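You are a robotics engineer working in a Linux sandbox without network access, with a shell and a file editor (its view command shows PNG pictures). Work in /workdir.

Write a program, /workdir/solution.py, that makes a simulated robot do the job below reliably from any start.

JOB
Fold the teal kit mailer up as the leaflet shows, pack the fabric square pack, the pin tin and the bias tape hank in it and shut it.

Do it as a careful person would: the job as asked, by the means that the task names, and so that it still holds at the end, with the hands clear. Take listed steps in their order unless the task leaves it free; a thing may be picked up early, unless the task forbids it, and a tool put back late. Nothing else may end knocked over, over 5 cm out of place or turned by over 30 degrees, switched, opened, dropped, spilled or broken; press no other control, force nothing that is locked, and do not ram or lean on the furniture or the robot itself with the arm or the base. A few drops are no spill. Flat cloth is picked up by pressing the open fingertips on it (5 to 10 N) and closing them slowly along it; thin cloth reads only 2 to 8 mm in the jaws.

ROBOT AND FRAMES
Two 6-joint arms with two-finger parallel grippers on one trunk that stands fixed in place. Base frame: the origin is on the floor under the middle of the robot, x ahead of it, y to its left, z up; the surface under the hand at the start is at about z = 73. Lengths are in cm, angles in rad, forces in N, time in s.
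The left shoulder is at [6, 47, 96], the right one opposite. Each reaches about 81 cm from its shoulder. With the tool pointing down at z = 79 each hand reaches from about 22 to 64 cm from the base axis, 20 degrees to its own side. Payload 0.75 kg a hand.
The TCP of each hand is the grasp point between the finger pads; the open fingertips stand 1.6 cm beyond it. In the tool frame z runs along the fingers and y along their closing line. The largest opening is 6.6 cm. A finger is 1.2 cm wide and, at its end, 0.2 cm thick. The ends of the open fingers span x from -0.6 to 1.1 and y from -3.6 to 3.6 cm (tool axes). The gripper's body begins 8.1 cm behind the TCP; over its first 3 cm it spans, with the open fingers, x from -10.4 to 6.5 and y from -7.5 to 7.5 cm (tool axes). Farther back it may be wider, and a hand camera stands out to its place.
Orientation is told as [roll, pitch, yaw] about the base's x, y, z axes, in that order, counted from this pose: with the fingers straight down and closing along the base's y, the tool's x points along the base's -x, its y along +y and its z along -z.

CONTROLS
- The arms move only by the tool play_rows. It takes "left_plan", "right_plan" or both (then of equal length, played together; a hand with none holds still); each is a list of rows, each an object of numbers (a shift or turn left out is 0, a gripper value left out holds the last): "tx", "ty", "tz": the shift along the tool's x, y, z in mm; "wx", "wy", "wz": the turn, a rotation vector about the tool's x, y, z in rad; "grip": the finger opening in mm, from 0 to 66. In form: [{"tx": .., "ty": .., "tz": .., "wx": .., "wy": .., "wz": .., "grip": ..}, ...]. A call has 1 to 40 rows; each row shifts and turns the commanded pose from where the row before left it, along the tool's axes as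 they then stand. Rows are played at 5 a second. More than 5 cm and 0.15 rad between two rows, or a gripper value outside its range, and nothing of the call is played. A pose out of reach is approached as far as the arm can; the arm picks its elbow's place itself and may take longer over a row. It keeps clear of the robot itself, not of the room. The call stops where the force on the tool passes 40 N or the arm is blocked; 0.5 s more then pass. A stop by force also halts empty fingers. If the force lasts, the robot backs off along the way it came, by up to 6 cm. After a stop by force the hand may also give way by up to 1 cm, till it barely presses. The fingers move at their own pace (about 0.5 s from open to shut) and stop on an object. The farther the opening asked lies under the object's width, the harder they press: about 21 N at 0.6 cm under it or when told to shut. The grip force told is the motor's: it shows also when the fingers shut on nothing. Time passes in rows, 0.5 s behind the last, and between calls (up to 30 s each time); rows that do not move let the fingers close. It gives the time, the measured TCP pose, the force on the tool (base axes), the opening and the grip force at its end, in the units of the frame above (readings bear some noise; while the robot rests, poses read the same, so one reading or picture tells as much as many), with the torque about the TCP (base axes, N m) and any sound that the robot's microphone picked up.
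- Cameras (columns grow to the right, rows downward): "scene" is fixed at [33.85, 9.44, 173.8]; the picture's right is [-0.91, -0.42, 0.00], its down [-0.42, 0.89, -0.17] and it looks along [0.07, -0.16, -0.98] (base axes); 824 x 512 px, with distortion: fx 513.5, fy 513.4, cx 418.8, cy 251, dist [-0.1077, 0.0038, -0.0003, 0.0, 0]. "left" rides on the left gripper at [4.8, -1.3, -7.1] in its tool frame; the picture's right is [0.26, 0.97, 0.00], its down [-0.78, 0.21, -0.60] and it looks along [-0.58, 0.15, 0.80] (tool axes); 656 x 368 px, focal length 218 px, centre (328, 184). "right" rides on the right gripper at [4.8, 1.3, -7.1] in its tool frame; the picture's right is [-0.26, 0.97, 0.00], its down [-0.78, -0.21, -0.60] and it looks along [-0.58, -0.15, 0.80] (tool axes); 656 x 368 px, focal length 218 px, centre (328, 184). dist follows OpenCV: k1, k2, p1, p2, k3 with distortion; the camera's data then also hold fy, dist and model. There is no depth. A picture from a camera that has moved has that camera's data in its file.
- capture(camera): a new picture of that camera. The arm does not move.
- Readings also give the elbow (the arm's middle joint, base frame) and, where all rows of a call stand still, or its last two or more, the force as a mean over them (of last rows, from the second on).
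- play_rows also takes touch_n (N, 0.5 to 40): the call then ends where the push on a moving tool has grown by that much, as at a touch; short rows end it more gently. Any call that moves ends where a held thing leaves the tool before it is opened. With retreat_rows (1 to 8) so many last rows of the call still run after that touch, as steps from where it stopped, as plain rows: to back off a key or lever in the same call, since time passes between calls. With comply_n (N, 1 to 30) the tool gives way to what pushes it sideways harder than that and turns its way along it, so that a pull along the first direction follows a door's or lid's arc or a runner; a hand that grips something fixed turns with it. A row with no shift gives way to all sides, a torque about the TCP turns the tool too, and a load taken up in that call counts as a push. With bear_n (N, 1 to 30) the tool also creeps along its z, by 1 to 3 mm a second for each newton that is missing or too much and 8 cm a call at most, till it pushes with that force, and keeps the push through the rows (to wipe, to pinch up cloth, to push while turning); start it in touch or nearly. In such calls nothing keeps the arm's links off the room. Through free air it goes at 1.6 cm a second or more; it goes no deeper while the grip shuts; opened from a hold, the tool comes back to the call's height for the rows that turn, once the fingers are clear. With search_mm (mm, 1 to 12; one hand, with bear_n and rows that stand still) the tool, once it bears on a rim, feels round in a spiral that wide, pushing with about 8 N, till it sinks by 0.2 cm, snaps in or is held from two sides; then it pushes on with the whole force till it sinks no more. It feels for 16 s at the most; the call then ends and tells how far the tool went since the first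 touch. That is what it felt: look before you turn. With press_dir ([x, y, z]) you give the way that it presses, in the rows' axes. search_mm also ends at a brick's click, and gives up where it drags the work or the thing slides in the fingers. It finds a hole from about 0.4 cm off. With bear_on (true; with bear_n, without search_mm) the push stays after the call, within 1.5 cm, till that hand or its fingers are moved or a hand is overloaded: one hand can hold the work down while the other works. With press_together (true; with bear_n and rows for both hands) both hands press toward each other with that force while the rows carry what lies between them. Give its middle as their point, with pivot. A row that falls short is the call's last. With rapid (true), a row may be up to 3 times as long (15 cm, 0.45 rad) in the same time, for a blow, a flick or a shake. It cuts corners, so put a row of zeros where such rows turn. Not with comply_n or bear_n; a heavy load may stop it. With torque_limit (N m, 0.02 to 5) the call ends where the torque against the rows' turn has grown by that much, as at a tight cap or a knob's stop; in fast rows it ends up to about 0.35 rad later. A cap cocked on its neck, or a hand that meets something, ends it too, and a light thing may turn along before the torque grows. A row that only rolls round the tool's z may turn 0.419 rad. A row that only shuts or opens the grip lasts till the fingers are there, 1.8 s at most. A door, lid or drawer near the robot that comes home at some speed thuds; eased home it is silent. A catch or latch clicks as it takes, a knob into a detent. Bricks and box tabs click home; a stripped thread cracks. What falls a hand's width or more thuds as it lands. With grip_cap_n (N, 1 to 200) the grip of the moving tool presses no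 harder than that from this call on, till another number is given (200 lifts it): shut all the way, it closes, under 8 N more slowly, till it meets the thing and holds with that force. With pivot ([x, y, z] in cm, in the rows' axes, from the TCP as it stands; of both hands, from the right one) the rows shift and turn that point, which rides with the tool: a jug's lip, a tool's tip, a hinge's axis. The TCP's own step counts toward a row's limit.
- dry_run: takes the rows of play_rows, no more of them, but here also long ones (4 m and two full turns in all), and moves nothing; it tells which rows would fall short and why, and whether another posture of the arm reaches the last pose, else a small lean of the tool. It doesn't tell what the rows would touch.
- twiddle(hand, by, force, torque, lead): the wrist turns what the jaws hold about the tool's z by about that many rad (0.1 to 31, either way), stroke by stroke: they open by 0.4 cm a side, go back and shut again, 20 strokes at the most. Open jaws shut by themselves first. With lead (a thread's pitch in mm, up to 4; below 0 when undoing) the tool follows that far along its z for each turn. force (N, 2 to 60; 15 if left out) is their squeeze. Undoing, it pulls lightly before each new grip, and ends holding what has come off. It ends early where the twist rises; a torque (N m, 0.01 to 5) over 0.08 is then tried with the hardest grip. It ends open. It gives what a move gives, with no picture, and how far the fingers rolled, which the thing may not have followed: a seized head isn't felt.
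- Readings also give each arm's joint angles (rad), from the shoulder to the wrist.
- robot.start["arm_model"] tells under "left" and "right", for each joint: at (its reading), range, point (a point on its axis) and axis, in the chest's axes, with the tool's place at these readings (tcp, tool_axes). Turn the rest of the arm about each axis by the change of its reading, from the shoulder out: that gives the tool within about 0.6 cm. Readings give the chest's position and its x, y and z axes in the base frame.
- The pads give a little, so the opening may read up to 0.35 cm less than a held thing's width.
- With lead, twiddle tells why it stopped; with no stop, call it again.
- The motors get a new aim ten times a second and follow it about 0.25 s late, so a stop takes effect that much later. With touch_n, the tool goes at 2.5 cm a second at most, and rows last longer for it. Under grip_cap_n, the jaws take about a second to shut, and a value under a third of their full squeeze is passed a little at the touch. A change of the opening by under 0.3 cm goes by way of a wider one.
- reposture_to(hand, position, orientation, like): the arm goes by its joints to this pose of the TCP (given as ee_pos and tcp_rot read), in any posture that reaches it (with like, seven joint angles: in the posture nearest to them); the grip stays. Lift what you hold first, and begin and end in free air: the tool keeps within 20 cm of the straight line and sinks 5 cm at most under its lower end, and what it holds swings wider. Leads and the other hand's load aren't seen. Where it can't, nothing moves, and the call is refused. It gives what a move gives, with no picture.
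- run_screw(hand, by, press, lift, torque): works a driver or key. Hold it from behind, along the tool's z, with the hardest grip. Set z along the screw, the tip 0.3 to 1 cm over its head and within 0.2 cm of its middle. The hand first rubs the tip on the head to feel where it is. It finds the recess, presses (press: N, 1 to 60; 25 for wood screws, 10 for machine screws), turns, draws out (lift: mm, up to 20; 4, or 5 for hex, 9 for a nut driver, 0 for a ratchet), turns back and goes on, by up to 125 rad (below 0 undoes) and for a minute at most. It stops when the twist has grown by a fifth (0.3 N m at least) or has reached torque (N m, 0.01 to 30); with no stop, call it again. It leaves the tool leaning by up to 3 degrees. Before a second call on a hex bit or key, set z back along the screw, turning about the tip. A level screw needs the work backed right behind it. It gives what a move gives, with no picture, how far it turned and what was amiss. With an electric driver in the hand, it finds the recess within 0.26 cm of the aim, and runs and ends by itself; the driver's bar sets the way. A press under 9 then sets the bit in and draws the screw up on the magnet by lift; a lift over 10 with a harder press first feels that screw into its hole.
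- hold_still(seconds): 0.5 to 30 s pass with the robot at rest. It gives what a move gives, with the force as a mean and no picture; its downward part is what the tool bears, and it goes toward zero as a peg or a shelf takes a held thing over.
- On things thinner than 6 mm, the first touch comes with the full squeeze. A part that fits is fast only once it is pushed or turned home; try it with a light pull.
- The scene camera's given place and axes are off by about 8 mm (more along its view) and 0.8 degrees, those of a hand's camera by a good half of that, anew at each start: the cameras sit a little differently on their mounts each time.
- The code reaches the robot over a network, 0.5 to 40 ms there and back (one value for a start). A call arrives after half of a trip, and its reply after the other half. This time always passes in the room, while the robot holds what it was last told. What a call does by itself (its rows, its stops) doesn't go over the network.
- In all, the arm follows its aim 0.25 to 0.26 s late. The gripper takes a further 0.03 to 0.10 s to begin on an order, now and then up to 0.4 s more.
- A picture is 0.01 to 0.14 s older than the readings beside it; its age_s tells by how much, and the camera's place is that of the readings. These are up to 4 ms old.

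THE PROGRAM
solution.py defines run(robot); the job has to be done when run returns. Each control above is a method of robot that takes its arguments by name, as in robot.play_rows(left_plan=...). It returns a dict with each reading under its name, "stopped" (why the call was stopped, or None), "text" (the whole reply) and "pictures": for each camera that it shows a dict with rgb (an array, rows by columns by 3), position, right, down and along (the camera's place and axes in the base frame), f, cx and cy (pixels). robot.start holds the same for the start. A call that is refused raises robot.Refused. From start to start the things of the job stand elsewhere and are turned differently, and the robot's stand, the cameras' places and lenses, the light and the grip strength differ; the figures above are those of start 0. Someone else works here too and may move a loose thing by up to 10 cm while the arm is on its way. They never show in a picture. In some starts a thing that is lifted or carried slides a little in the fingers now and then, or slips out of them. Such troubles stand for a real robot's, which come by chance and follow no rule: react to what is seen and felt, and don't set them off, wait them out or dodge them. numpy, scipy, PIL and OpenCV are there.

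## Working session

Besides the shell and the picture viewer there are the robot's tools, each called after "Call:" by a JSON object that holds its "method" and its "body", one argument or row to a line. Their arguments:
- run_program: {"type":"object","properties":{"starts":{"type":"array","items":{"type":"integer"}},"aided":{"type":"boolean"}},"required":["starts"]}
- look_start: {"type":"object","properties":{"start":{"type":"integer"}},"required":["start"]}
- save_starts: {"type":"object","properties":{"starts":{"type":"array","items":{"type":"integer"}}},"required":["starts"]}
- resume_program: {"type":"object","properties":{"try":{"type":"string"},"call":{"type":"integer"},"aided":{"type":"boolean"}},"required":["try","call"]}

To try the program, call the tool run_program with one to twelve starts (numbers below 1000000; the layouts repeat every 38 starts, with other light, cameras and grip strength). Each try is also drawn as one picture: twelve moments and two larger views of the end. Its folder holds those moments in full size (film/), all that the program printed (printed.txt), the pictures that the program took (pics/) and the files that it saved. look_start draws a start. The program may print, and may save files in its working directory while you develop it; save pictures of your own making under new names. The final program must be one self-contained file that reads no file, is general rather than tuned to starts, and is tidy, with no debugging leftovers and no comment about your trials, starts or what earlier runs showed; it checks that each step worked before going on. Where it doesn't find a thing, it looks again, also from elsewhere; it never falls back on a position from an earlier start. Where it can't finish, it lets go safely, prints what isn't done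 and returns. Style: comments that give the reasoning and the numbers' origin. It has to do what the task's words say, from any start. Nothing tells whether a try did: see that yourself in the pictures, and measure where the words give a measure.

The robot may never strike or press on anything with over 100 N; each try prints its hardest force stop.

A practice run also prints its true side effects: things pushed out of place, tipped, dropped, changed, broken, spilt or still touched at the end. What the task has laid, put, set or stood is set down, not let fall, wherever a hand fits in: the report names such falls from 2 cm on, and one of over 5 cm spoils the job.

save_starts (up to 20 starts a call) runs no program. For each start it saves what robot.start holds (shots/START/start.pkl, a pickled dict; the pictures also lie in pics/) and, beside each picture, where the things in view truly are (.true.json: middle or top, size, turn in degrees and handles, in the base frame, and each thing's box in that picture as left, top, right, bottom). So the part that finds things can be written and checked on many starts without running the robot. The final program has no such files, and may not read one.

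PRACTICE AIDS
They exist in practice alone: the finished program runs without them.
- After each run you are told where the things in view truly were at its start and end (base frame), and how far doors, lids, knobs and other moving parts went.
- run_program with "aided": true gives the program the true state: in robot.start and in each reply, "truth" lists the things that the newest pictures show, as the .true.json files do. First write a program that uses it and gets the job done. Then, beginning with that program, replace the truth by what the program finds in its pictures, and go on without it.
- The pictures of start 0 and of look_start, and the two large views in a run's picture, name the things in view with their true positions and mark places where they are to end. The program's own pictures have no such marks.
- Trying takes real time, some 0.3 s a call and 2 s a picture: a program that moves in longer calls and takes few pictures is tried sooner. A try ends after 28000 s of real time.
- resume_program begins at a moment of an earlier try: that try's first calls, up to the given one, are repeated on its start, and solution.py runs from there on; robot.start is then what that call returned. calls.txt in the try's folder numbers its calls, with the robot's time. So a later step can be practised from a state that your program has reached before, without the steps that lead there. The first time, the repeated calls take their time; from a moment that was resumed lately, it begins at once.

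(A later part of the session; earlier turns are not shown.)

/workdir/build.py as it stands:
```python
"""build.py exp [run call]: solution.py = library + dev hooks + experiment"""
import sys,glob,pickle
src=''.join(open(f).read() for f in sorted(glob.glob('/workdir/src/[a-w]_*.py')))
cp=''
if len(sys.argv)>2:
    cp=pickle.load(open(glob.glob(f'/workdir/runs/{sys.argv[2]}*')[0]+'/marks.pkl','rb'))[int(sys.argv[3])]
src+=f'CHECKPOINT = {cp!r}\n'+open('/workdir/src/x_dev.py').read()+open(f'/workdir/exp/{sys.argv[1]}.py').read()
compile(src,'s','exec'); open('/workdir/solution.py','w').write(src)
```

```bash
cd /workdir; cat src/c_vision.py
```

```text
# ---------------------------------------------------------------- seeing

class View:
    """One picture with its camera's data, white-balanced on the table."""

    def __init__(self, name, reply):
        self.name, self.data = name, reply['pictures'][name]
        self.eye = np.array(self.data['position'], float)
        axes = np.stack([self.data[k] for k in ('right', 'down', 'along')], 1)
        self.axes = Rotation.from_matrix(axes).as_matrix()
        self.joints = read_joints(name, reply) if name in SIDES else None
        rgb = self.data['rgb'].astype(np.float32)
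        # The table is the largest thing that is bright in all three colours. It is cream, not grey.
        dimmest = rgb.min(2)
        table = (dimmest >= np.percentile(dimmest, 80)) & (dimmest <= np.percentile(dimmest, 95))
        self.rgb = rgb / np.maximum(np.median(rgb[table], 0), 60) * np.float32([1, .97, .88])
        red, green = cv2.GaussianBlur(self.rgb, (0, 0), .6).transpose(2, 0, 1)[:2]
        self.teal = (green - red) / (green + red + .15)  # about 0.3 on the card, under 0.05 elsewhere
        self.red = red

    def pixels(self, pose, points):
        """Pixel coordinates and depth of points, seen from the pose (axes, eye)."""
        local = (points - pose[1]) @ pose[0]
        depth = local[..., 2]
        x, y = (local[..., k] / np.maximum(depth, .5) for k in (0, 1))
        data = self.data
        if 'dist' in data:
            k1, k2, p1, p2, k3 = data['dist']
            r2 = np.minimum(x * x + y * y, 1.5)
            radial = 1 + k1 * r2 + k2 * r2 ** 2 + k3 * r2 ** 3
            x, y = (x * radial + 2 * p1 * x * y + p2 * (r2 + 2 * x * x),
                    y * radial + 2 * p2 * x * y + p1 * (r2 + 2 * y * y))
        return np.stack([data['cx'] + data['f'] * x, data['cy'] + data.get('fy', data['f']) * y], -1) - .5, depth

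    def sample(self, image, pixels, outside=0.):
        return map_coordinates(image, [pixels[..., 1], pixels[..., 0]], order=1, cval=outside)

    def votes(self):
        """1 on card, -1 on anything else that is bright, 0 on the dark robot, which may hide either."""
        return np.where(self.teal > .15, 1, np.where(self.red > .45, -1, 0)).astype(np.float32)

    def find_edges(self, pixels, normals, reach):
        """Along each normal, the offset (px) of the sharpest step from teal to something lighter."""
        steps = np.arange(-np.ceil(reach.max()) - 2, np.ceil(reach.max()) + 2.1, .5)
        lines = pixels[:, None] + steps[None, :, None] * normals[:, None]
        teal, red = self.sample(self.teal, lines, np.nan), self.sample(self.red, lines, np.nan)
        lighter = (red[:, 8:] > red[:, :-8] + .05) & (red[:, 8:] > .36)  # the fingers are darker than 0.36
        drop = np.where(lighter & (teal[:, :-8] > .15), teal[:, :-8] - teal[:, 8:], 0)
        drop *= np.clip(1.2 - .5 * (steps[4:-4] / reach[:, None]) ** 2, 0, 1) * (np.abs(steps[4:-4]) <= reach[:, None])
        best, rows = drop.argmax(1), np.arange(len(pixels))
        # Blur mixes colours linearly, so the edge lies where green minus red is at half height.
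        window = self.sample(self.rgb[..., 1] - self.rgb[..., 0], lines[rows[:, None], best[:, None] + np.arange(9)])
        share = np.clip((window - window[:, -1:]) / np.maximum(window[:, :1] - window[:, -1:], 1e-3), 0, 1)
        return steps[best] + .5 * (share.sum(1) - .5), drop[rows, best] > .13


class Tracker:
    """Kalman filter over all that the pictures of the mailer tell.

    The motors' readings are off by a constant angle in each joint, which puts the fingertips
    up to 1 cm from where they are read, and the cameras sit askew. The blank's outline is known,
    so each picture of it corrects these errors along with its own pose and crease angles.
    Lengths are in cm and angles in degrees.
    """
    JOINTS = {'right': slice(0, 6), 'left': slice(6, 12)}
    MOUNT = {'right': slice(12, 18), 'left': slice(18, 24), 'scene': slice(24, 30)}
    JITTER = slice(30, 36)  # what one picture's camera pose has beyond the model
    POSE = slice(36, 42)    # x, y, z, roll, pitch, yaw of the mailer
    CREASES = 42            # then one angle for each panel

    def __init__(self):
        hand_mount, scene_mount = [.3] * 3 + [.3] * 3, [.8] * 3 + [1.2] * 3
        spread = [1.6] * 12 + hand_mount * 2 + scene_mount + [0] * 6 + [0, 0, .01, .02, .02, 0] + [.1] * len(PANELS)
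        self.cov = np.diag(np.square(spread)) + 1e-8 * np.eye(len(spread))
        self.state = np.zeros(len(spread))
        self.state[self.POSE] = 33, -15, TABLE_Z, 0, 0, 0
        self.samples = edge_samples()

    def offsets(self, side):
        return np.radians(self.state[self.JOINTS[side]])

    def frame(self, state=None):
        pose = (self.state if state is None else state)[self.POSE]
        return pose[:3].copy(), turn(Z, pose[5]) @ turn(Y, pose[4]) @ turn(X, pose[3])

    def pose(self):
        return self.state[self.POSE][[0, 1, 5]]

    def angle(self, name):
        return self.state[self.CREASES + INDEX[name]]

    def doubt(self, name):
        return np.sqrt(self.cov.diagonal()[self.CREASES + INDEX[name]])

    def placed(self, state=None):
        state = self.state if state is None else state
        return place_panels(*self.frame(state), state[self.CREASES:])

    def reset(self, i, value, spread):
        self.state[i] = value
        self.cov[i, :] = self.cov[:, i] = 0
        self.cov[i, i] = spread ** 2

    def expect(self, name, angle, spread):
        self.reset(self.CREASES + INDEX[name], angle, spread)

    def loosen(self, shift, yaw):
        """The mailer may have slid."""
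        for i, spread in zip((0, 1, 5), (shift, shift, yaw)):
            self.cov[self.POSE.start + i, self.POSE.start + i] += spread ** 2

    def camera(self, view, state=None):
        """The camera's true axes and place, and the axes of the joints that carry it."""
        state = self.state if state is None else state
        axes, eye, joints = view.axes, view.eye, None
        if view.name in SIDES:
            tcp, tool = forward(view.name, view.joints)[:2]
            true_tcp, true_tool, *joints = forward(view.name, view.joints + np.radians(state[self.JOINTS[view.name]]))
            axes, eye = true_tool @ tool.T @ axes, true_tcp + true_tool @ tool.T @ (eye - tcp)
        error = state[self.MOUNT[view.name]] + state[self.JITTER]
        return axes @ spin(np.radians(error[:3])), eye + axes @ error[3:], joints

    def visible_edges(self, view, state):
        """The samples at which the picture should show teal ending: panel, flat point, flat way outward."""
        axes, eye, _ = self.camera(view, state)
        placed = self.placed(state)
        owner, flat, normal, cut = self.samples
        rotation, shift = placed[0][owner], placed[1][owner]
        sight = flat - np.einsum('nji,nj->ni', rotation, eye - shift)
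        distance = np.linalg.norm(sight, axis=1)
        sight /= distance[:, None]
        along = np.cross(Z, normal)
        across = np.cross(along, sight)
        across /= np.linalg.norm(across, axis=1)[:, None] + 1e-9
        across *= np.where((across * normal).sum(1) < 0, -1, 1)[:, None]
        # Only the card's faces are teal, its cut edges are brown. A crease is rounded.
        flat = flat + CARD / 2 * np.where(cut[:, None], -np.sign(sight[:, 2:]) * Z, across)
        points = np.einsum('nij,nj->ni', rotation, flat) + shift
        outward = np.einsum('nij,nj->ni', rotation, across)
        hits = cast_rays(placed, eye, points, .15)
        hits[owner, np.arange(len(owner))] = np.inf
        hidden = hits.min(0) < 1 - .5 / distance
        pixel = distance / view.data['f']
        clear = np.isinf(cast_rays(placed, eye, points + outward * (.2 + 2 * pixel)[:, None], .1).min(0))
        brown = cut & (-(sight * normal).sum(1) * CARD > 2.2 * pixel)
        broad = ~cut | (np.abs(sight[:, 2]) > .12)
        pixels, depth = view.pixels((axes, eye), points)
        inside = (depth > 3) & (pixels > 4).all(1) & (pixels < np.array(view.teal.shape[::-1]) - 5).all(1)
        keep = inside & ~hidden & (clear | brown) & broad & (np.abs((sight * along).sum(1)) < .95)
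        return owner[keep], flat[keep], across[keep], along[keep]

    def predict(self, view, state, owner, flat, across, along):
        """Pixels and picture normals of edge samples, and how the state moves them along those normals."""
        axes, eye, joints = self.camera(view, state)
        rotations, shifts = self.placed(state)
        points, across, along = (np.einsum('nij,nj->ni', rotations[owner], k) for k in (flat, across, along))
        points = points + shifts[owner]
        pixels = view.pixels((axes, eye), points)[0]
        slope = np.stack([view.pixels((axes, eye), points + .01 * k)[0] - pixels for k in (X, Y, Z)], 2) / .01
        normals = np.einsum('nij,nj->ni', slope, along)[:, ::-1] * [1, -1]
        normals /= np.linalg.norm(normals, axis=1)[:, None]
        normals *= np.sign(np.einsum('ni,nij,nj->n', normals, slope, across))[:, None]
        pull = np.einsum('ni,nij->nj', normals, slope)
        moment = np.cross(points, pull)

        def swing(pivots, directions):
            return np.radians(moment @ directions.T - pull @ np.cross(directions, pivots).T)

        jacobian = np.zeros((len(points), len(state)))
        jacobian[:, self.MOUNT[view.name]] = jacobian[:, self.JITTER] = -np.hstack([swing(eye, axes.T), pull @ axes])
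        if joints:
            jacobian[:, self.JOINTS[view.name]] = -swing(*joints)
        jacobian[:, self.POSE] = np.hstack([pull, swing(shifts[0], rotations[0].T)])
        pivots = np.einsum('nij,nj->ni', rotations, [p.hinge for p in PANELS]) + shifts
        directions = np.einsum('nij,nj->ni', rotations, [p.axis for p in PANELS])
        jacobian[:, self.CREASES:] = swing(pivots, directions) * CARRIED_BY[owner]
        return pixels, normals, jacobian

    def update(self, view):
        """Fit the state to the picture's edges. Returns how many fit, and their share of those found."""
        for i, spread in zip(range(self.JITTER.start, self.JITTER.stop), [.12] * 3 + [.04] * 3):
            self.reset(i, 0, spread)
        state, cov, information = self.state.copy(), self.cov, np.linalg.inv(self.cov)
        fitting = found = np.zeros(0, bool)
        for widest in (40, 25, 15, 9, 5, 3, 3):
            edges = self.visible_edges(view, state)
            if len(edges[0]) < 20:
                return 0, 0.
            pixels, normals, jacobian = self.predict(view, state, *edges)
            reach = np.minimum(3 + 2.5 * np.sqrt((jacobian @ self.cov * jacobian).sum(1)), widest)
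            offset, found = view.find_edges(pixels, normals, reach)
            target = pixels + offset[:, None] * normals
            for _ in range(3):
                pixels, normals, jacobian = self.predict(view, state, *edges)
                miss = ((target - pixels) * normals).sum(1)
                # Neighbouring samples share their errors, so each counts as a third of a measurement.
                noise = np.hypot(reach / 5, .03 * np.linalg.norm(jacobian[:, self.POSE][:, :3], axis=1))
                weight = found / (1 + (miss / noise) ** 2) / (3 * noise ** 2)
                cov = np.linalg.inv(information + jacobian.T @ (weight[:, None] * jacobian))
                state = state + cov @ (jacobian.T @ (weight * miss) + information @ (self.state - state))
            fitting = found & (np.abs(miss) < 1.5 * noise)
        share = fitting.sum() / max(found.sum(), 1)
        if fitting.sum() >= 20 and share > .6:
            self.state, self.cov = state, cov
            self.state[self.JITTER] = 0
        return fitting.sum(), share

    def outlines(self, state):
        return [panel.corners @ rotation.T + shift for panel, rotation, shift in zip(PANELS, *self.placed(state))]

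    def search_pose(self, view, yaws):
        """Find the mailer anywhere on the table by its silhouette in a picture from above."""
        cell, low, size = .5, vec(-10, -85), (260, 260)
        axes, eye, _ = self.camera(view)
        grid = np.dstack([low + cell * np.indices(size).transpose(1, 2, 0), np.full(size, TABLE_Z)])
        votes = view.sample(view.votes(), view.pixels((axes, eye), grid)[0])
        best = (-np.inf,)
        for yaw in yaws:
            state = self.state.copy()
            state[self.POSE.start + 5] = yaw
            shadows = [(eye + (c - eye) * (eye[2] - TABLE_Z) / (eye[2] - c[:, 2:]))[:, :2] for c in self.outlines(state)]
            corner, far = np.vstack(shadows).min(0), np.vstack(shadows).max(0)
            shape = np.zeros(((far - corner) / cell + 2).astype(int), np.float32)
            for shadow in shadows:
                cv2.fillConvexPoly(shape, ((shadow - corner)[:, ::-1] / cell * 16).astype(np.int32), 1, shift=4)
            scores = cv2.matchTemplate(votes, shape, cv2.TM_CCORR)
            place = low + cell * np.array(np.unravel_index(scores.argmax(), scores.shape))
            best = max(best, (scores.max(), scores.max() / shape.sum(), *(self.pose()[:2] + place - corner), yaw))
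        for i, value, spread in zip((0, 1, 5), best[2:], (2., 2., 4.)):
            self.reset(self.POSE.start + i, value, spread)
        return best[1]

    def agreement(self, view, state=None):
        """Pixels of card less pixels of table within the silhouette that the state gives."""
        state = self.state if state is None else state
        pose = self.camera(view, state)[:2]
        shape = np.zeros(view.teal.shape, np.uint8)
        for corners in self.outlines(state):
            pixels, depth = view.pixels(pose, corners)
            if depth.min() > 1:
                cv2.fillConvexPoly(shape, (pixels * 16).astype(np.int32), 1, shift=4)
        return view.votes()[shape > 0]
```

```bash
cd /workdir; cat src/d_arms.py src/w_tmp.py src/x_dev.py exp/e5.py
```

```text
# ---------------------------------------------------------------- moving

TIP = vec(.4, 0, 1.48)  # the middle between the fingertips' ends, as the hand cameras and touches show it
OPEN, SHUT = 6.6, 0.

# The soft joints, fitted to readings of free moves: how far each sags (rad) under a unit of the
# arm's own weight, its friction's dead band (rad), and how far it gives (rad per N cm).
SAG = vec(0, 8.4, 5.7, 28.6, 15.9, 25.7) / 1000
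DEAD_BAND, DEAD_BAND_PER_SAG = vec(4.5, 0, 8.1, 3, 3.2, 7) / 1000, vec(0, .66, .15, 0, 0, 0)
GIVE = vec(5.5, 4.6, 4.6, 18, 15, 40) / 1e5


class Unfinished(Exception):
    """A step has failed for good."""


class Way:
    """A waypoint in the mailer's frame for the tool point `at`. Axes and grip (cm) left out stay as they are.
    push is a force (N) that the point is to exert there."""

    def __init__(self, point, axes=None, grip=None, at=TIP, push=(0, 0, 0)):
        self.point, self.axes, self.grip, self.at, self.push = vec(*point), axes, grip, at, vec(*push)


class Arm:
    """Turns true tool poses into rows, making up for reading errors, sag and friction."""

    def __init__(self, side, reading, tracker):
        self.side, self.tracker = side, tracker
        self.read = self.goal = read_joints(side, reading)  # where the joints are, and are meant to be
        self.lag, self.push, self.grip = np.zeros(6), np.zeros(3), OPEN
        self.aim = self.goal - self.sag(self.goal)          # what the controller is believed to be told

    def pose(self, joints=None):
        """True TCP and tool axes at these readings (by default the ones meant)."""
        return forward(self.side, (self.goal if joints is None else joints) + self.tracker.offsets(self.side))[:2]

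    def sag(self, joints):
        _, tool, points, axes = forward(self.side, joints)
        levers = (np.outer([1.81, 1.81, 0, 0, 0, 0], points[2] - points[1])
                  + np.outer([1.28, 1.28, 1.28, 0, 0, 0], points[3] - points[2]) + tool @ vec(-1.5, 0, 10))
        return SAG * (axes * np.cross(levers, -Z)).sum(1) / 30

    def expand(self, ways, frame, step):
        """Even steps through the waypoints: TCP, axes, grip and push, in the base frame."""
        origin, basis = frame
        (tcp, axes), push, grip, steps = self.pose(), self.push, self.grip, []
        for way in ways:
            start, end = tcp + axes @ way.at, origin + basis @ way.point
            twist = np.zeros(3) if way.axes is None else rotvec_of(axes.T @ basis @ way.axes)
            grip = grip if way.grip is None else way.grip
            count = int(np.ceil(max(.5, np.linalg.norm(end - start) / step - .05, np.linalg.norm(twist) / .115,
                                    np.linalg.norm(basis @ way.push - push) / 4)))
            for share in np.arange(1, count + 1) / count:
                now = axes @ spin(share * twist)
                steps.append((start + share * (end - start) - now @ way.at, now, grip,
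                              push + share * (basis @ way.push - push)))
            tcp, axes, _, push = steps[-1]
        return steps

    def row(self, tcp, axes, grip, push):
        offsets = self.tracker.offsets(self.side)
        goal = inverse(self.side, tcp, axes, self.goal + offsets) - offsets
        sag = self.sag(goal)
        band = DEAD_BAND + DEAD_BAND_PER_SAG * np.abs(sag)
        # A joint trails by its dead band. At a reversal the command crosses that band six times as fast as
        # the joint is to move, so it neither dwells there nor jumps back and forth.
        lag = np.clip(self.lag - 6 * (goal - self.goal), -band, band)
        _, _, points, joint_axes = forward(self.side, goal)
        give = GIVE * (np.cross(joint_axes, tcp + axes @ TIP - points) @ push)
        aim = goal - sag - lag + give
        (old, old_axes), (new, new_axes) = forward(self.side, self.aim)[:2], forward(self.side, aim)[:2]
        shift, twist = old_axes.T @ (new - old) * 10, rotvec_of(old_axes.T @ new_axes)
        excess = max(np.linalg.norm(shift) / 49, np.linalg.norm(twist) / .148)
        if excess > 1:  # over the limits of a row: the next one makes up for the rest
            shift, twist = shift / excess, twist / excess
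            aim = inverse(self.side, old + old_axes @ shift / 10, old_axes @ spin(twist), aim)
        self.goal, self.aim, self.lag, self.push, self.grip = goal, aim, lag, push, grip
        return dict(zip(('tx', 'ty', 'tz', 'wx', 'wy', 'wz', 'grip'), map(float, (*shift, *twist, grip * 10))))

    def error(self, at=TIP):
        """Where the tool point is, less where it is meant to be."""
        (tcp, axes), (goal, goal_axes) = self.pose(self.read), self.pose()
        return tcp + axes @ at - goal - goal_axes @ at


class Rig:
    """Both arms and the cameras. Waypoints are in the mailer's frame as last seen."""

    def __init__(self, robot):
        self.robot, self.reply, self.tracker = robot, robot.start, Tracker()
        self.arms = {side: Arm(side, robot.start, self.tracker) for side in SIDES}

    def take(self, reply):
        self.reply = reply
        for side, arm in self.arms.items():
            arm.read = read_joints(side, reply)
        return reply

    def play(self, paths, step=3., free=False, frame=None, **options):
        """Move the hands along their waypoints together. Returns whether they got through.
        free says that they end in free air, where any miss is an error of the believed aim."""
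        frame = frame or self.tracker.frame()
        steps = {side: self.arms[side].expand(ways, frame, step) for side, ways in paths.items()}
        count = max(map(len, steps.values()))
        for first in range(0, count, 40):
            plans = {side + '_plan': [self.arms[side].row(*todo[min(k, len(todo) - 1)])
                                      for k in range(first, min(count, first + 40))] for side, todo in steps.items()}
            reply = self.take(self.robot.play_rows(**plans, **options))
            short = [side for side in paths if reply['stopped'] or f'{side} hand out of reach' in reply['text']]
            for arm in (self.arms[side] for side in short):  # the controller starts anew from where it is
                arm.goal = arm.aim = arm.read
                arm.push = np.zeros(3)
            if short:
                return False
        if free:
            for arm in (self.arms[side] for side in paths):
                far = np.linalg.norm(arm.error()) > .6
                arm.aim = arm.aim + (1 if far else .6) * (arm.read - arm.goal)
        return True

    def move(self, side, *ways, **options):
        return self.play({side: ways}, **options)

    def swing(self, side, way, frame=None):
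        """Waypoints straight to way that turn the wrist's joints evenly, clear of their limits and of a flip."""
        arm, (origin, basis) = self.arms[side], frame or self.tracker.frame()
        tcp, axes = arm.pose()
        start, goal_axes = basis.T @ (tcp + axes @ way.at - origin), basis @ way.axes
        first = inverse(side, tcp, axes)
        last = inverse(side, origin + basis @ way.point - goal_axes @ way.at, goal_axes)
        count = int(np.ceil(max(.1, np.abs(last - first)[3:].max()) / .45))
        return [Way(start + share * (way.point - start), basis.T @ forward(side, first + share * (last - first))[1],
                    way.grip, way.at) for share in np.arange(1, count + 1) / count]

    def travel(self, side, way, *after, frame=None):
        return self.move(side, *self.swing(side, way, frame), *after, frame=frame, free=True)

    def where(self, side, at=TIP, meant=False):
        """A tool point and the tool's axes in the mailer's frame."""
        arm, (origin, basis) = self.arms[side], self.tracker.frame()
        tcp, axes = arm.pose(arm.goal if meant else arm.read)
        return basis.T @ (tcp + axes @ at - origin), basis.T @ axes

    def view(self, camera):
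        return View(camera, {**self.reply, **self.robot.capture(camera=camera)})

    def look(self, camera):
        return self.tracker.update(self.view(camera))


BASE = (np.zeros(3), np.eye(3))
def calibrate(rig):
    T = rig.tracker
    v = View('scene', rig.robot.start); T.search_pose(v, np.arange(-45, 46, 3)); T.update(v)
    for h in ('right', 'left'): T.update(View(h, rig.robot.start))
    park = {h: Way((30, 40 * s if s < 0 else 30, 96), attitude(), OPEN) for h, s in SIDES.items()}
    rig.play({h: [w] for h, w in park.items()}, frame=BASE, free=True); rig.look('scene')
    c = T.frame()[0]
    for h, s in (('right', -1), ('left', 1)):
        for p, a in (((2, 12, 11), (0, 0, 35)), ((6, 10, 7), (70, 0, 10)), ((4, 14, 6), (-80, -10, 35)), ((3, 14, 6), (0, 15, 0))):
            rig.travel(h, Way(c + vec(*p) * [1, s, 1], attitude(a[0] * s, a[1], a[2] * s)), frame=BASE); rig.look(h)
        rig.travel(h, park[h], frame=BASE)
# ================= development only
import pickle, base64, zlib
np.set_printoptions(precision=2, suppress=True, linewidth=200)
def abbr(n): return ''.join(w[0] for w in n.split()).upper()
class Counter:
    def __init__(s, robot): s.r = robot; s.n = 0; s.start = robot.start; s.Refused = robot.Refused; s.log = []
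    def __getattr__(s, k):
        def f(**kw):
            s.n += 1; r = getattr(s.r, k)(**kw); return r
        return f
class Dev(Rig):
    verbose = True
    def __init__(s, robot):
        super().__init__(Counter(robot)); s.last_tr = {}; s.views = []; s.saved = {}
        if CHECKPOINT:
            s.robot.n, s.tracker.state, s.tracker.cov, arms, extra = pickle.loads(zlib.decompress(base64.b64decode(CHECKPOINT)))
            for h in SIDES: s.arms[h].__dict__.update(arms[h])
            s.__dict__.update(extra)
    def take(s, r):
        return super().take(r)
    def mark(s, name=''):
        if name: print('==', name, 'call', s.robot.n)
        extra = {k: v for k, v in s.__dict__.items() if k not in ('robot', 'reply', 'tracker', 'arms', 'last_tr', 'views', 'saved', 'verbose')}
        s.saved[s.robot.n] = base64.b64encode(zlib.compress(pickle.dumps((s.robot.n, s.tracker.state, s.tracker.cov, {h: {k: v for k, v in a.__dict__.items() if k != 'tracker'} for h, a in s.arms.items()}, extra)))).decode()
    def dump(s):
        pickle.dump(s.saved, open('marks.pkl', 'wb')); pickle.dump(s.views, open('views.pkl', 'wb'))
    def tr(s, r, full=False):
        o = ''
        for t in r.get('truth') or []:
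            n = t['name'].replace('teal kit mailer', '').strip()
            if 'now' in t:
                n = abbr(n.replace('lid wing', 'wing').replace('outer wall', 'outer').replace('inner wall', 'inner').replace('wall top', 'top').replace(' wall', ''))
                if abs(t['now'] - s.last_tr.get(n, 0)) > 1.5 or (full and abs(t['now']) > 1.5): o += f"{n}={t['now']:.0f} "; s.last_tr[n] = t['now']
            elif n == '':
                b = vec(*t['centre'], (t['yaw'] + 270) % 360 - 180, t['tilt'])
                if full or np.abs((b - s.last_tr.get('box', 0)) * [1, 1, 1, .15, .15]).max() > .16: o += f"|{b[0]:.1f} {b[1]:.1f} {b[2] - 73.1:.1f} y{b[3]:.0f} t{b[4]:.0f}| "; s.last_tr['box'] = b
        return o
    def play(s, paths, *a, **kw):
        ok = super().play(paths, *a, **kw); r = s.reply; B = s.tracker.frame()[1]
        notes = [l[:150] for l in r['text'].split('\n') if not any(k in l for k in ('ee_pos', 'tcp_rot', 'ft_force', 'moment', 'grip_w', 'finger_f', 'joint angles', 'joints allow', 'elbow:', 'chest', 'mean force', 'stops so far')) and not l.startswith('t: ')]
        if s.verbose or notes or not ok:
            for h, w in paths.items():
                at = w[-1].at; f = lambda v, n=1: ','.join(f'{k:.{n}f}' for k in v)
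                print(s.robot.n, h[0], f(s.where(h, at)[0]), 'e', f(B.T @ s.arms[h].error(at)), 'F', f(B.T @ vec(*r[h + '_ft_force']), 0), f"g{r[h + '_grip_width']:.2f}", *notes, s.tr(r)); notes = []
        s.mark(); return ok
    def view(s, cam):
        s.reply = {**s.reply, **s.robot.capture(camera=cam)}; v = View(cam, s.reply); s.views.append((s.robot.n, cam, {k: x for k, x in v.data.items() if k != 'rgb'}, {k: x for k, x in s.reply.items() if k != 'pictures'}, s.tracker.state.copy(), s.tracker.cov.astype(np.float32))); return v
    def est(s): return ' '.join(f"{abbr(p.name)}={s.tracker.angle(p.name):.0f}" + (f"~{s.tracker.doubt(p.name):.0f}" if s.tracker.doubt(p.name) > 3 else '') for p in PANELS[1:] if abs(s.tracker.angle(p.name)) > 1.5)
    def look(s, cam, *a, **kw):
        r = super().look(cam, *a, **kw)
        if s.verbose: print(s.robot.n, 'look', cam[0], r[0], f'{r[1]:.2f}', s.tracker.pose().round(1), s.est(), '/', s.tr(s.reply, True))
        s.mark(); return r
    def cheat(s):
        """hinge angles from the truth"""
        for p in PANELS[1:]:
            n = abbr(p.name)
            if n in s.last_tr and abs(s.last_tr[n] - s.tracker.angle(p.name)) > 2: s.tracker.expect(p.name, s.last_tr[n], 2)
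def run(robot):
    rig = Dev(robot)
    try: experiment(rig)
    except Unfinished as e: print('UNFINISHED', e)
    finally: rig.dump()
def press(rig, h, p, axes, f=12):
    rig.travel(h, Way((*p, 9), axes, SHUT), Way((*p, 1.2)))
    rig.move(h, Way((*p, .3)), Way((*p, .3), push=(0, 0, -f)), step=.5)
def arc(rig, name, flat, angles, others={}):
    T = rig.tracker; out = []
    for a in angles:
        A = T.state[T.CREASES:].copy(); A[INDEX[name]] = a
        for n, x in others.items(): A[INDEX[n]] = x
        Rs, ts = place_panels(np.zeros(3), np.eye(3), A); out.append((Rs[INDEX[name]] @ vec(*flat) + ts[INDEX[name]], Rs[INDEX[name]]))
    return out
def experiment(rig):
    press(rig, 'left', (0, 4), attitude(0, 0, 45), 14)
    # back ear: friction lift with the shut fingers
    R = attitude(0, 0, -48); u = 9.2
    rig.travel('right', Way((u, -15, 6), R, SHUT), Way((u, -14.9, 1)))
    rig.move('right', Way((u, -14.8, .1), push=(0, 0, -2)), step=.5)
    rig.move('right', Way((u, -14.3, .1), push=(-1.5, 5, -2)), step=.3)
    for a in (8, 16, 25, 35, 45):
        p, Q = arc(rig, 'right back ear', (u, -14.25, .1), [a])[0]
        rig.move('right', Way(p, push=Q @ vec(-1.5, 5, .5)), step=.5)
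    rig.look('right')
    rig.move('right', Way((u, -16, 4.5)), step=1); rig.look('right')
```

```bash
cd /workdir; cat an/twin.py an/tw.py an/lib.py tmp/mont.py tmp/last.sh an/t1.py an/lay.py; ls start0 start0/pics shots/0 shots/0/pics; ls runs/024_start16
```

```text
"""rough physics twin: floating compliant hands + creased card. Units: m inside, cm outside."""
from lib import *
import mujoco, itertools
from scipy.spatial import ConvexHull
def boxv(x,y,z): return np.array(list(itertools.product(x,y,z)),float)
def finger(s): return np.array([(x,s*y,z) for z,xs,t in ((1.48,(-.1,.9),.18),(-5,(-2.4,3.),2.8),(-7.3,(-2.2,2.6),2.9)) for x in xs for y in (0,t)])
def hand_parts(s): return {'rail':boxv((-2.7,3.1),(-7.5,7.5),(-10.5,-7.3)),'cam':boxv((3,6.3),(-s*.2,-s*2.3),(-9.4,-7.1)),'mount':boxv((-11,-6),(-2.6,2.6),(-14,-9.6)),'stalk':boxv((-6,-2),(-1.7,1.7),(-13.7,-11)),'motor':boxv((-3,3),(-3,3),(-23,-10.5))}
def fmt(v): return ' '.join(f'{k:.5f}' for k in np.ravel(v))
PAR=dict(k=.9,mu_pad=1.,mu_table=.5,mu_card=.35,rho=.05)
def solid(p):
    c=p.corners.copy(); kids=[q for q in PANELS if q.parent==p.name]
    for i,v in enumerate(p.corners):
        if p.on_crease(v): c[i]+=p.outward*.05
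        for q in kids:
            if abs((v-q.hinge)@q.outward)<.01: c[i]-=q.outward*.05
    return np.vstack([c+Z*.14,c-Z*.14])
def build(pose):
    A_=[];G={}
    def mesh(n,v,extra): A_.append(f'<mesh name="{n}" vertex="{fmt(v/100)}"/>'); G[n]=v; return f'<geom name="{n}" type="mesh" mesh="{n}" {extra}/>'
    def body(p,org):
        n=p.name; o=p.hinge if p.parent else vec(0,0,0); area=ConvexHull(p.corners[:,:2]).volume
        s=f'<body name="{n}" pos="{fmt((o-org)/100)}">' if p.parent else f'<body name="{n}" pos="{fmt(vec(pose[0],pose[1],73)/100)}" euler="0 0 {pose[2]}"><freejoint/>'
        if p.parent:
            on=[c@p.axis for c in p.corners if p.on_crease(c)]; k=PAR['k']*(max(on)-min(on))/100
            s+=f'<joint name="{n}" axis="{fmt(p.axis)}" range="0 180" stiffness="{k}" damping="{k*.03}" armature="{2e-5}" solreflimit=".004 1" solimplimit=".99 .999 .001"/>'
        s+=mesh(n,solid(p)-o,f'mass="{area*PAR["rho"]/1000+.001}" friction="{PAR["mu_card"]}"')
        return s+''.join(body(q,o) for q in PANELS if q.parent==n)+'</body>'
    W=body(PANELS[0],vec(0,0,0))
    for h,s in SIDES.items():
        W+=f'<body name="{h}" pos="0 {s} 2" gravcomp="1"><freejoint name="{h}"/><inertial pos="0 0 0" mass="1" diaginertia=".01 .01 .01"/>'
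        for n,v in hand_parts(s).items(): W+=mesh(h+':'+n,v,'friction=".5" priority="2"')
        for f in (1,-1): W+=f'<body gravcomp="1"><inertial pos="0 0 0" mass=".1" diaginertia="1e-4 1e-4 1e-4"/><joint name="{h}{f}" type="slide" axis="0 {f} 0" range="0 .034" damping="100"/>'+mesh(f'{h}:finger{f}',finger(f),f'friction="{PAR["mu_pad"]}" priority="2"')+'</body>'
        W+='</body>'
    ex=''.join(f'<exclude body1="{h} outer" body2="{h} inner"/>' for h in SIDES)
    xml=f'''<mujoco><option timestep=".001" cone="elliptic" impratio="10" integrator="implicitfast" noslip_iterations="2"/><default><geom solref=".003 1" solimp=".98 .999 .0005"/></default><asset>{''.join(A_)}</asset><worldbody>
    <geom name="table" type="plane" size="2 2 .1" pos="0 0 .7301" friction="{PAR['mu_table']}" priority="1"/>{mesh('plate',boxv((0,18),(-60,60),(79,83)),'').replace('type="mesh" mesh="plate"','type="box" size=".09 .6 .02" pos=".09 0 .81"')}{W}</worldbody><contact>{ex}</contact>
    <equality>{''.join(f'<joint joint1="{h}1" joint2="{h}-1" solref=".003 1" solimp=".99 .999 .001"/>' for h in SIDES)}</equality></mujoco>'''
    return mujoco.MjModel.from_xml_string(xml),G
def abbr(n): return ''.join(w[0] for w in n.split()).upper()
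class FakeRobot:
    def __init__(s,rig): s.rig=rig
    def hold_still(s,seconds): s.rig.creep(seconds); return s.rig.reply
class Twin(Rig):
    verbose=True
    def __init__(s,pose,angles={}):
        s.m,s.G=build(pose); s.d=mujoco.MjData(s.m); s.tracker=Tracker(); s.robot=FakeRobot(s); s.shots=[]; s.n=0; s.last={}; s.worst={}; s.latched=set()
        s.J=[s.m.joint(p.name).qposadr[0] for p in PANELS[1:]]; s.reply={'text':'','stopped':None}
        for h,k in SIDES.items():
            q=inverse(h,vec(30,35*k,96),attitude()); s.reply[h+'_joint angles']=np.insert(q*([-1,1,1,-1,1,-1] if k>0 else 1),2,0)
        s.arms={h:Arm(h,s.reply,s.tracker) for h in SIDES}; s.tgt={h:(*a.pose(),OPEN,np.zeros(3)) for h,a in s.arms.items()}
        for h,a in s.arms.items():
            p,R=a.pose(); s.d.joint(h).qpos[:]=[*p/100,*Rotation.from_matrix(R).as_quat(scalar_first=True)]
            for f in (1,-1): s.d.joint(f'{h}{f}').qpos[0]=.033
        for n,a in angles.items(): s.m.qpos_spring[s.J[INDEX[n]-1]]=s.d.qpos[s.J[INDEX[n]-1]]=np.radians(a)
        s.touch=set(); s.step(s.tgt,.3); s.look('scene')
    def creep(s,sec):
        s.step(s.tgt,.5); q=s.d.qpos[s.J]; el=q-s.m.qpos_spring[s.J]; s.m.qpos_spring[s.J]+=np.where(el>.3,el*.16*(1-np.exp(-sec/6)),0)
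    def latch(s,side):
        s.latched.add(side)
        for n in ('outer','top','inner'):
            j=s.m.joint(f'{side} {n}'); j.range[:]=np.radians([89.5,90.5])
    def step(s,new,T):
        n=int(T/.002); old=s.tgt; m,d=s.m,s.d; tw={h:rotvec_of(old[h][1].T@new[h][1]) for h in SIDES}
        for i in range(1,n+1):
            a=i/n
            for h in SIDES:
                b=d.body(h); R=b.xmat.reshape(3,3); j=d.joint(h); p=old[h][0]+a*(new[h][0]-old[h][0]); Rt=old[h][1]@spin(a*tw[h]); E=Rt@R.T
                push=old[h][3]+a*(new[h][3]-old[h][3]); F=1000*(p/100-j.qpos[:3])-70*j.qvel[:3]+push
                b.xfrc_applied[:]=[*F,*(20*vec(E[2,1]-E[1,2],E[0,2]-E[2,0],E[1,0]-E[0,1])-1.2*R@j.qvel[3:]+np.cross(R@TIP/100,push))]
                for f in (1,-1): k=d.joint(f'{h}{f}'); k.qfrc_applied[0]=np.clip(7000*(new[h][2]/200-k.qpos[0]-.003*(new[h][2]<.01)),-21,21)*(.35 if abs(k.qvel[0])>.07 else 1)
            mujoco.mj_step(m,d,2)
            if i%5==0:
                q=d.qpos[s.J]; sp=m.qpos_spring[s.J]; m.qpos_spring[s.J]=np.minimum(np.maximum(sp,.6*q-.175),q+.5)
        for c in d.contact:
            n1,n2=sorted((m.geom(c.geom1).name,m.geom(c.geom2).name),key=lambda x:':' not in x)
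            if ':' in n1 and not(n1[:5]==n2[:5] and ':' in n2): s.touch.add(f"{n1[0]}.{n1.split(':')[1].replace('finger','f').rstrip('-1')}>{abbr(n2) if n2 in INDEX else n2}")
            elif 'plate' in (n1,n2): s.touch.add('CARD>plate')
        s.tgt=new
    def play(s,paths,step=3.,free=False,frame=None,**o):
        frame=frame or s.tracker.frame(); st={h:s.arms[h].expand(w,frame,step) for h,w in paths.items()}; s.touch=set(); W={}
        for k in range(max(map(len,st.values()))):
            new=dict(s.tgt)
            for h,t in st.items():
                new[h]=t[min(k,len(t)-1)]; a=s.arms[h]; a.row(*new[h]); q=a.goal; p,R=new[h][:2]
                pts=np.vstack([*hand_parts(SIDES[h]).values(),[TIP]])@R.T+p; pl=np.hypot(np.maximum(pts[:,0]-18,0),np.maximum(pts[:,2]-83,0)).min()
                w=W.setdefault(h,[9,99,99]); mg=np.minimum(q-JOINT_LOW,JOINT_HIGH-q)
                if mg.min()<w[0]: w[0]=mg.min(); s.worst[h]=mg.argmin()
                w[1]=min(w[1],np.degrees(q[4])); w[2]=min(w[2],pl)
            s.step(new,.15)
        s.step(s.tgt,.15); s.n+=1; note=''
        for h,a in s.arms.items():
            b=s.d.body(h); a.read=inverse(h,b.xpos*100,b.xmat.reshape(3,3),a.goal); s.reply[h+'_grip_width']=s.d.joint(h+'1').qpos[0]*200; s.reply[h+'_ft_force']=-b.xfrc_applied[:3]
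        for h,w in W.items():
            if w[0]<.03: note+=f' {h[0]}:LIMIT j{s.worst[h]} {np.degrees(w[0]):.0f}'
            if w[1]<12: note+=f' {h[0]}:PITCH {w[1]:.0f}'
            if w[2]<2.5: note+=f' {h[0]}:PLATE {w[2]:.1f}'
        if s.verbose or note:
            f=lambda v,n=1:','.join(f'{k:.{n}f}' for k in v)
            print(s.n,*[f"{h[0]} {f(s.where(h,w[-1].at)[0])} F {f(s.tracker.frame()[1].T@s.reply[h+'_ft_force'],0)}" for h,w in paths.items()],s.tr(),*sorted(s.touch),note)
        return True
    def truth(s):
        b=s.d.body('base'); return np.r_[b.xpos*100,Rotation.from_matrix(b.xmat.reshape(3,3)).as_euler('xyz',degrees=True)],np.degrees(s.d.qpos[s.J])
    def tr(s):
        b,a=s.truth(); o=''
        for p,x in zip(PANELS[1:],a):
            if abs(x-s.last.get(p.name,0))>2.5: o+=f'{abbr(p.name)}={x:.0f} '; s.last[p.name]=x
        if np.abs((b-s.last.get(0,0))*[1,1,1,.15,.15,.15]).max()>.2: o+=f'|{b[0]:.1f} {b[1]:.1f} {b[2]-73:.1f} y{b[5]:.0f} t{np.hypot(b[3],b[4]):.0f}| '; s.last[0]=b
        return o
    def look(s,cam=None,*a,**k):
        b,a=s.truth(); b[2:5]=73,0,0; s.tracker.state[Tracker.POSE]=b; s.tracker.state[Tracker.CREASES+1:]=a; return 100,1.
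    def mark(s,name=''):
        if name: print('==',name)
    def cheat(s): s.look()
    def snap(s,views=((-35,25),(-100,15)),sc=9):
        ims=[]; c=s.truth()[0][:3]+vec(0,0,7)
        for az,el in views:
            e=vec(cosd(az)*cosd(el),sind(az)*cosd(el),sind(el)); r=unit(np.cross(Z,e)); up=np.cross(e,r); H,Wd=300,400; im=np.full((H,Wd,3),235,np.uint8); zb=np.full((H,Wd),-1e9); yy,xx=np.indices((H,Wd))
            for n,v in s.G.items():
                if n=='plate': continue
                b=s.d.body(s.m.geom(n).bodyid[0]); P=v@b.xmat.reshape(3,3).T+b.xpos*100-c; Q=np.stack([Wd/2+P@r*sc,H/2-P@up*sc,P@e*sc],1); hull=ConvexHull(Q)
                col=vec(170,170,40) if n in INDEX else vec(90,90,200) if n[0]=='r' else vec(200,120,90)
                for t,eq in zip(hull.simplices,hull.equations):
                    if eq[2]<.01: continue
                    mk=np.zeros((H,Wd),np.uint8); cv2.fillConvexPoly(mk,Q[t,:2].round().astype(np.int32),1); i=np.nonzero(mk); z=np.clip(-(eq[0]*xx[i]+eq[1]*yy[i]+eq[3])/eq[2],Q[t,2].min(),Q[t,2].max()); ok=z>zb[i]; i=(i[0][ok],i[1][ok]); zb[i]=z[ok]; im[i]=col*(.6+.4*(eq[:3]@vec(.45,-.7,.55)))
            cv2.putText(im,str(s.n),(3,14),0,.5,(0,0,0)); ims.append(im)
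        s.shots+=ims
    def save(s,cols=4):
        L=s.shots+[s.shots[0]*0]*(-len(s.shots)%cols); cv2.imwrite('/workdir/tmp/a.png',np.vstack([np.hstack(L[i:i+cols]) for i in range(0,len(L),cols)]))
from twin import *
import sys
exec(open(f'../exp/{sys.argv[1]}.py').read())
t0=time.time(); rig=Twin(eval(sys.argv[2]) if len(sys.argv)>2 else (33,-14,0),eval(sys.argv[3]) if len(sys.argv)>3 else {})
try: experiment(rig)
finally: rig.snap(); rig.save(); print('%.0f s'%(time.time()-t0))
import sys,pickle,time,glob,json
for f in sorted(glob.glob('/workdir/src/[a-w]_*.py')): exec(compile(open(f).read(),f,'exec'))
np.set_printoptions(precision=2,suppress=True,linewidth=170)
def joints(h,p,R,at=TIP): return np.degrees(inverse(h,vec(*p)-R@at,R))
import sys,glob,os
from PIL import Image, ImageDraw
# mont.py [run] [filter] [cols] [scale] [from] [to]
a=sys.argv[1:]+[None]*6
d=sorted(glob.glob('/workdir/runs/*'))[-1] if a[0] in (None,'-') else sorted(glob.glob(f'/workdir/runs/{a[0]}*'))[0]
fl=sorted(f for f in glob.glob(d+'/pics/*.png') if (a[1] in (None,'-') or a[1] in os.path.basename(f)) and not os.path.basename(f).startswith('000'))
fl=fl[int(a[4] or 0):int(a[5] or 999)]
c=int(a[2] or 3); s=float(a[3] or 1); w,h=int(656*s),int(368*s)
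W=Image.new('RGB',(w*c,h*((len(fl)+c-1)//c)))
for j,f in enumerate(fl):
    im=Image.open(f).convert('RGB')
    if 'scene' in f:
        import json,numpy as np
        cam=json.load(open(f[:-3]+'json')); ctr=np.array(eval(os.environ.get('CTR','[38,-14,78]')))
        q=ctr-cam['position']; z=q@cam['along']; x=cam['cx']+cam['f']*(q@cam['right'])/z; y=cam['cy']+cam['f']*(q@cam['down'])/z
        ang=np.degrees(np.arctan2(cam['right'][0],-cam['down'][0])); k=float(os.environ.get('Z',200))
        im=im.rotate(ang,Image.BICUBIC,center=(x,y)).crop((x-k,y-k*368/656,x+k,y+k*368/656))
    else: im=im.rotate(180)
    im=im.resize((w,h),Image.LANCZOS); ImageDraw.Draw(im).text((3,3),os.path.basename(f),fill=(255,255,0)); W.paste(im,(w*(j%c),h*(j//c)))
W.save('/workdir/tmp/a.png'); print(d,len(fl))
#!/bin/bash
cut -c1-${1:-260} $(ls -d /workdir/runs/* | tail -1)/printed.txt
import sys,pickle,time
for f in ('a_geom','b_model','c_vision'): exec(open(f'/workdir/src/{f}.py').read())
np.set_printoptions(precision=2,suppress=True,linewidth=170)
def draw(T,v):
    im=v.data['rgb'][...,::-1].copy(); e=T.visible_edges(v,T.state)
    if len(e[0]):
        px,n,J=T.predict(v,T.state,*e); o,f=v.find_edges(px,n,np.full(len(px),3.))
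        for p,k,oo in zip(px,f,o): cv2.circle(im,tuple(p.round().astype(int).tolist()),1,(0,255,255) if k and abs(oo)<1 else (0,0,255),-1)
    return im
if __name__=='__main__':
  for s in (16,18,12):
    log=pickle.load(open(f'/workdir/runs/020_start{s}/log.pkl','rb')); T=Tracker(); V=[]; last=log[0][2]
    st=pickle.load(open(f'/workdir/shots/{s}/start.pkl','rb')); V=[View(n,st) for n in ('scene','right','left')]
    for k,a,r in log:
        if k=='pic': V.append(View(a,{**last,'pictures':{a:r}}))
        else: last=r
    tr=[t for t in log[0][2]['truth'] if t['name']=='teal kit mailer'][0]
    print(s,tr['centre'],tr['yaw']+90,T.search_pose(V[0],np.arange(-45,46,3)),T.pose()); H=[]; ims=[]
    R=[v for v in V[3:] if v.name=='right']; L=[v for v in V[3:] if v.name=='left']
    order=V[:3]+[v for p in zip(R,L) for v in p]
    if s==12: order=order[:15]
    t0=time.time(); o=[]
    for v in order:
        n,sh=T.update(v); H.append(T.state.copy()); o.append(f'{n}/{sh:.2f}'); ims.append(draw(T,v))
    print(*o,time.time()-t0); print(T.pose(),T.state[:30])
    # tip error relative to the final calibration, in the mailer frame
    for k in (2,4,6,8,10,14,20):
        if k>=len(H): break
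        E={}
        for v in R+L:
            tips=[]
            for x in (H[k],H[-1]):
                p,Rt=forward(v.name,v.joints+np.radians(x[T.JOINTS[v.name]]))[:2]; O,B=T.frame(x); tips.append(B.T@(p+1.6*Rt[:,2]-O))
            E.setdefault(v.name,[]).append(tips[0]-tips[1])
        print(k,{h:np.sqrt(np.mean(np.square(e),0)) for h,e in E.items()})
    if s==16: cv2.imwrite('/workdir/tmp/a.png',np.vstack([np.hstack(ims[1+3*r:4+3*r]) for r in range(2)]))
from vis import *
def layouts():
    out=[]
    for i in range(38):
        T={}
        for c in ('scene','left','right'):
            for t in json.load(open(f'../shots/{i}/pics/000_{c}.true.json'))['things']: T.setdefault(t['name'],t)
        b=T['teal kit mailer']; it=[T[n] for n in ('fabric square pack','pin tin','bias tape hank') if n in T]
        if 'notions tray' in T: t=T['notions tray']; tr=(*t['centre'][:2],t['yaw'])
        else: tr=(*np.mean([t['centre'][:2] for t in it],0),it[0]['yaw']-4)
        out.append(((*b['centre'][:2],b['yaw']+90),tr,it))
    return out
def poly(c,pts): return np.array(c[:2])+np.array(pts)@Rz(c[2])[:2,:2].T
def box(u0,u1,v0,v1): return [(u0,v0),(u1,v0),(u1,v1),(u0,v1)]
def hit(a,b): return cv2.intersectConvexConvex(a.astype(np.float32),b.astype(np.float32))[0]>1e-3
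if __name__=='__main__':
  for i,(b,tr,it) in enumerate(layouts()):
    T=poly(tr,box(-6.75,6.75,-13,13)); o=f'{i:2d} {b} tray {np.round(tr)} '
    for name,parts in (('flat',[box(-5.8,5.8,-22.6,22.6),box(-11.9,21,-14.1,14.1)]),('flap',[box(-5.8,5.8,-22.6,16.6),box(-11.9,21,-14.1,14.1)]),('up',[box(-5.8,5.8,-22.6,16.6),box(-11.9,6.5,-14.1,14.1)])):
        best=None
        for y in np.arange(b[1]-3,1,1.):
            c=(32,y,0)
            if any(hit(poly(c,p),T) for p in parts): break
            best=y
        o+=f'| {name} {best if best is None else round(best)} '
    print(o)
shots/0:
pics
start.pkl

shots/0/pics:
000_left.json
000_left.png
000_left.true.json
000_right.json
000_right.png
000_right.true.json
000_scene.json
000_scene.png
000_scene.true.json

start0:
pics

start0/pics:
000_left.json
000_left.png
000_right.json
000_right.png
000_scene.json
000_scene.png
calls.txt
carve.pkl
film
film.png
marks.pkl
pics
printed.txt
solution.py
views.pkl
```

View /workdir/start0/pics/000_scene.png

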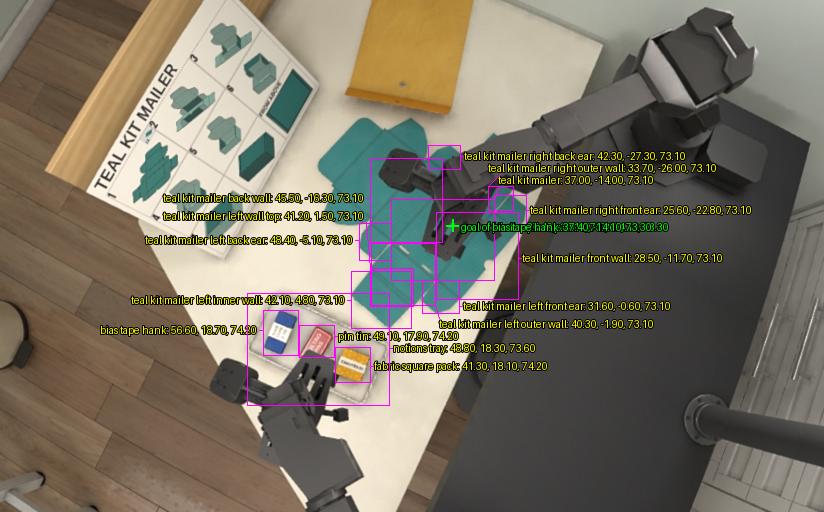

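```bash
cd /workdir; python build.py e5 022_start16 20; cat shots/16/pics/000_scene.true.json | head -c 3500; tail -5 runs/022_start16/calls.txt
```

```text
{"time_s": 0.0, "things": [{"name": "teal kit mailer", "centre": [33.5, -4.7, 73.1], "size": [18.6, 11.3, 0.3], "yaw": -87.0, "tilt": 0, "foot_top_z": [73.0, 73.3], "box": [410, 227, 511, 307]}, {"name": "fabric square pack", "centre": [61.9, 16.8, 74.2], "size": [5.1, 5.1, 1.7], "yaw": 91.0, "tilt": 0, "foot_top_z": [73.4, 75.1], "box": [311, 156, 341, 187]}, {"name": "teal kit mailer inside", "top": [33.9, -4.6, 73.3], "size": [14.2, 8.6], "yaw": -87.0}, {"name": "pin tin", "centre": [54.1, 17.6, 74.2], "size": [6.6, 4.0, 1.6], "yaw": 82.0, "tilt": 0, "foot_top_z": [73.4, 75.0], "box": [316, 195, 349, 218]}, {"name": "bias tape hank", "centre": [46.6, 17.3, 74.2], "size": [7.8, 3.8, 1.6], "yaw": 90.0, "tilt": 0, "foot_top_z": [73.4, 75.0], "box": [324, 225, 363, 252]}, {"name": "teal kit mailer right outer wall", "centre": [34.2, -17.1, 73.1], "moves": "turns", "axis": [-1.0, -0.05, 0.0], "pivot": [34.0, -14.0, 73.1], "now": -0.0, "shut_open": [90.0, 0.0], "box": [494, 222, 536, 276]}, {"name": "teal kit mailer right wall top", "centre": [34.4, -20.6, 73.1], "moves": "turns", "axis": [-1.0, -0.05, 0.0], "pivot": [34.4, -20.3, 73.1], "now": 0.0, "shut_open": [90.0, 0.0], "box": [533, 249, 541, 265]}, {"name": "teal kit mailer right front ear", "centre": [25.5, -16.6, 73.1], "handles": [[26.0, -18.5, 73.1]], "moves": "turns", "axis": [-1.0, -0.05, 0.0], "pivot": [25.1, -14.1, 73.1], "now": -0.0, "shut_open": [90.0, 0.0], "box": [510, 272, 540, 303]}, {"name": "teal kit mailer right back ear", "centre": [42.8, -15.7, 73.1], "handles": [[42.5, -17.6, 73.1]], "moves": "turns", "axis": [-1.0, -0.05, 0.0], "pivot": [42.9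, -13.2, 73.1], "now": 0.0, "shut_open": [90.0, 0.0], "box": [480, 198, 507, 219]}, {"name": "teal kit mailer front wall", "centre": [24.7, -5.1, 73.1], "moves": "turns", "axis": [-0.05, 1.0, 0.0], "pivot": [27.9, -5.0, 73.1], "now": 0.0, "shut_open": [90.0, 0.0], "box": [430, 277, 521, 336]}, {"name": "teal kit mailer back wall", "centre": [42.3, -4.2, 73.1], "moves": "turns", "axis": [0.05, -1.0, 0.0], "pivot": [39.1, -4.4, 73.1], "now": -0.0, "shut_open": [90.0, 0.0], "box": [401, 200, 486, 257]}, {"name": "teal kit mailer left inner wall", "centre": [32.4, 14.7, 73.1], "handles": [[32.3, 17.0, 73.1]], "moves": "turns", "axis": [1.0, 0.05, 0.0], "pivot": [32.6, 11.6, 73.1], "now": 0.0, "shut_open": [90.0, 0.0], "box": [355, 270, 397, 327]}, {"name": "teal kit mailer left wall top", "centre": [32.6, 11.3, 73.1], "moves": "turns", "axis": [1.0, 0.05, 0.0], "pivot": [32.6, 10.9, 73.1], "now": 0.0, "shut_open": [90.0, 0.0], "box": [380, 270, 400, 318]}, {"name": "teal kit mailer right inner wall", "centre": [34.6, -24.1, 73.1], "handles": [[34.7, -26.4, 73.1]], "moves": "turns", "axis": [-1.0, -0.05, 0.0], "pivot": [34.4, -21.0, 73.1], "now": 0.0, "shut_open": [90.0, 0.0], "box": [535, 238, 567, 264]}, {"name": "teal kit mailer left outer wall", "centre": [32.8, 7.8, 73.1], "moves": "turns", "axis": [1.0, 0.05, 0.0], "pivot": [33.0, 4.6, 73.1], "now": -0.0, "shut_open": [90.0, 0.0], "box": [382, 258, 429, 319]}, {"name": "teal kit mailer left front ear", "centre": [24.2, 6.3, 73.1], "handles": [[24.5, 8.3, 73.1]], "moves": "turns", "axis": [1.0, 0.05, 0.0], "pivot": [24.1, 3.8, 73.1], "now": -0.0, "shut_open": [90.0, 0.0], "box": [408, 308, 440, 338]}]}23 45.9 s play_rows
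24 46.8 s play_rows
25 47.8 s play_rows
26 48.8 s play_rows
27 48.8 s capture
```

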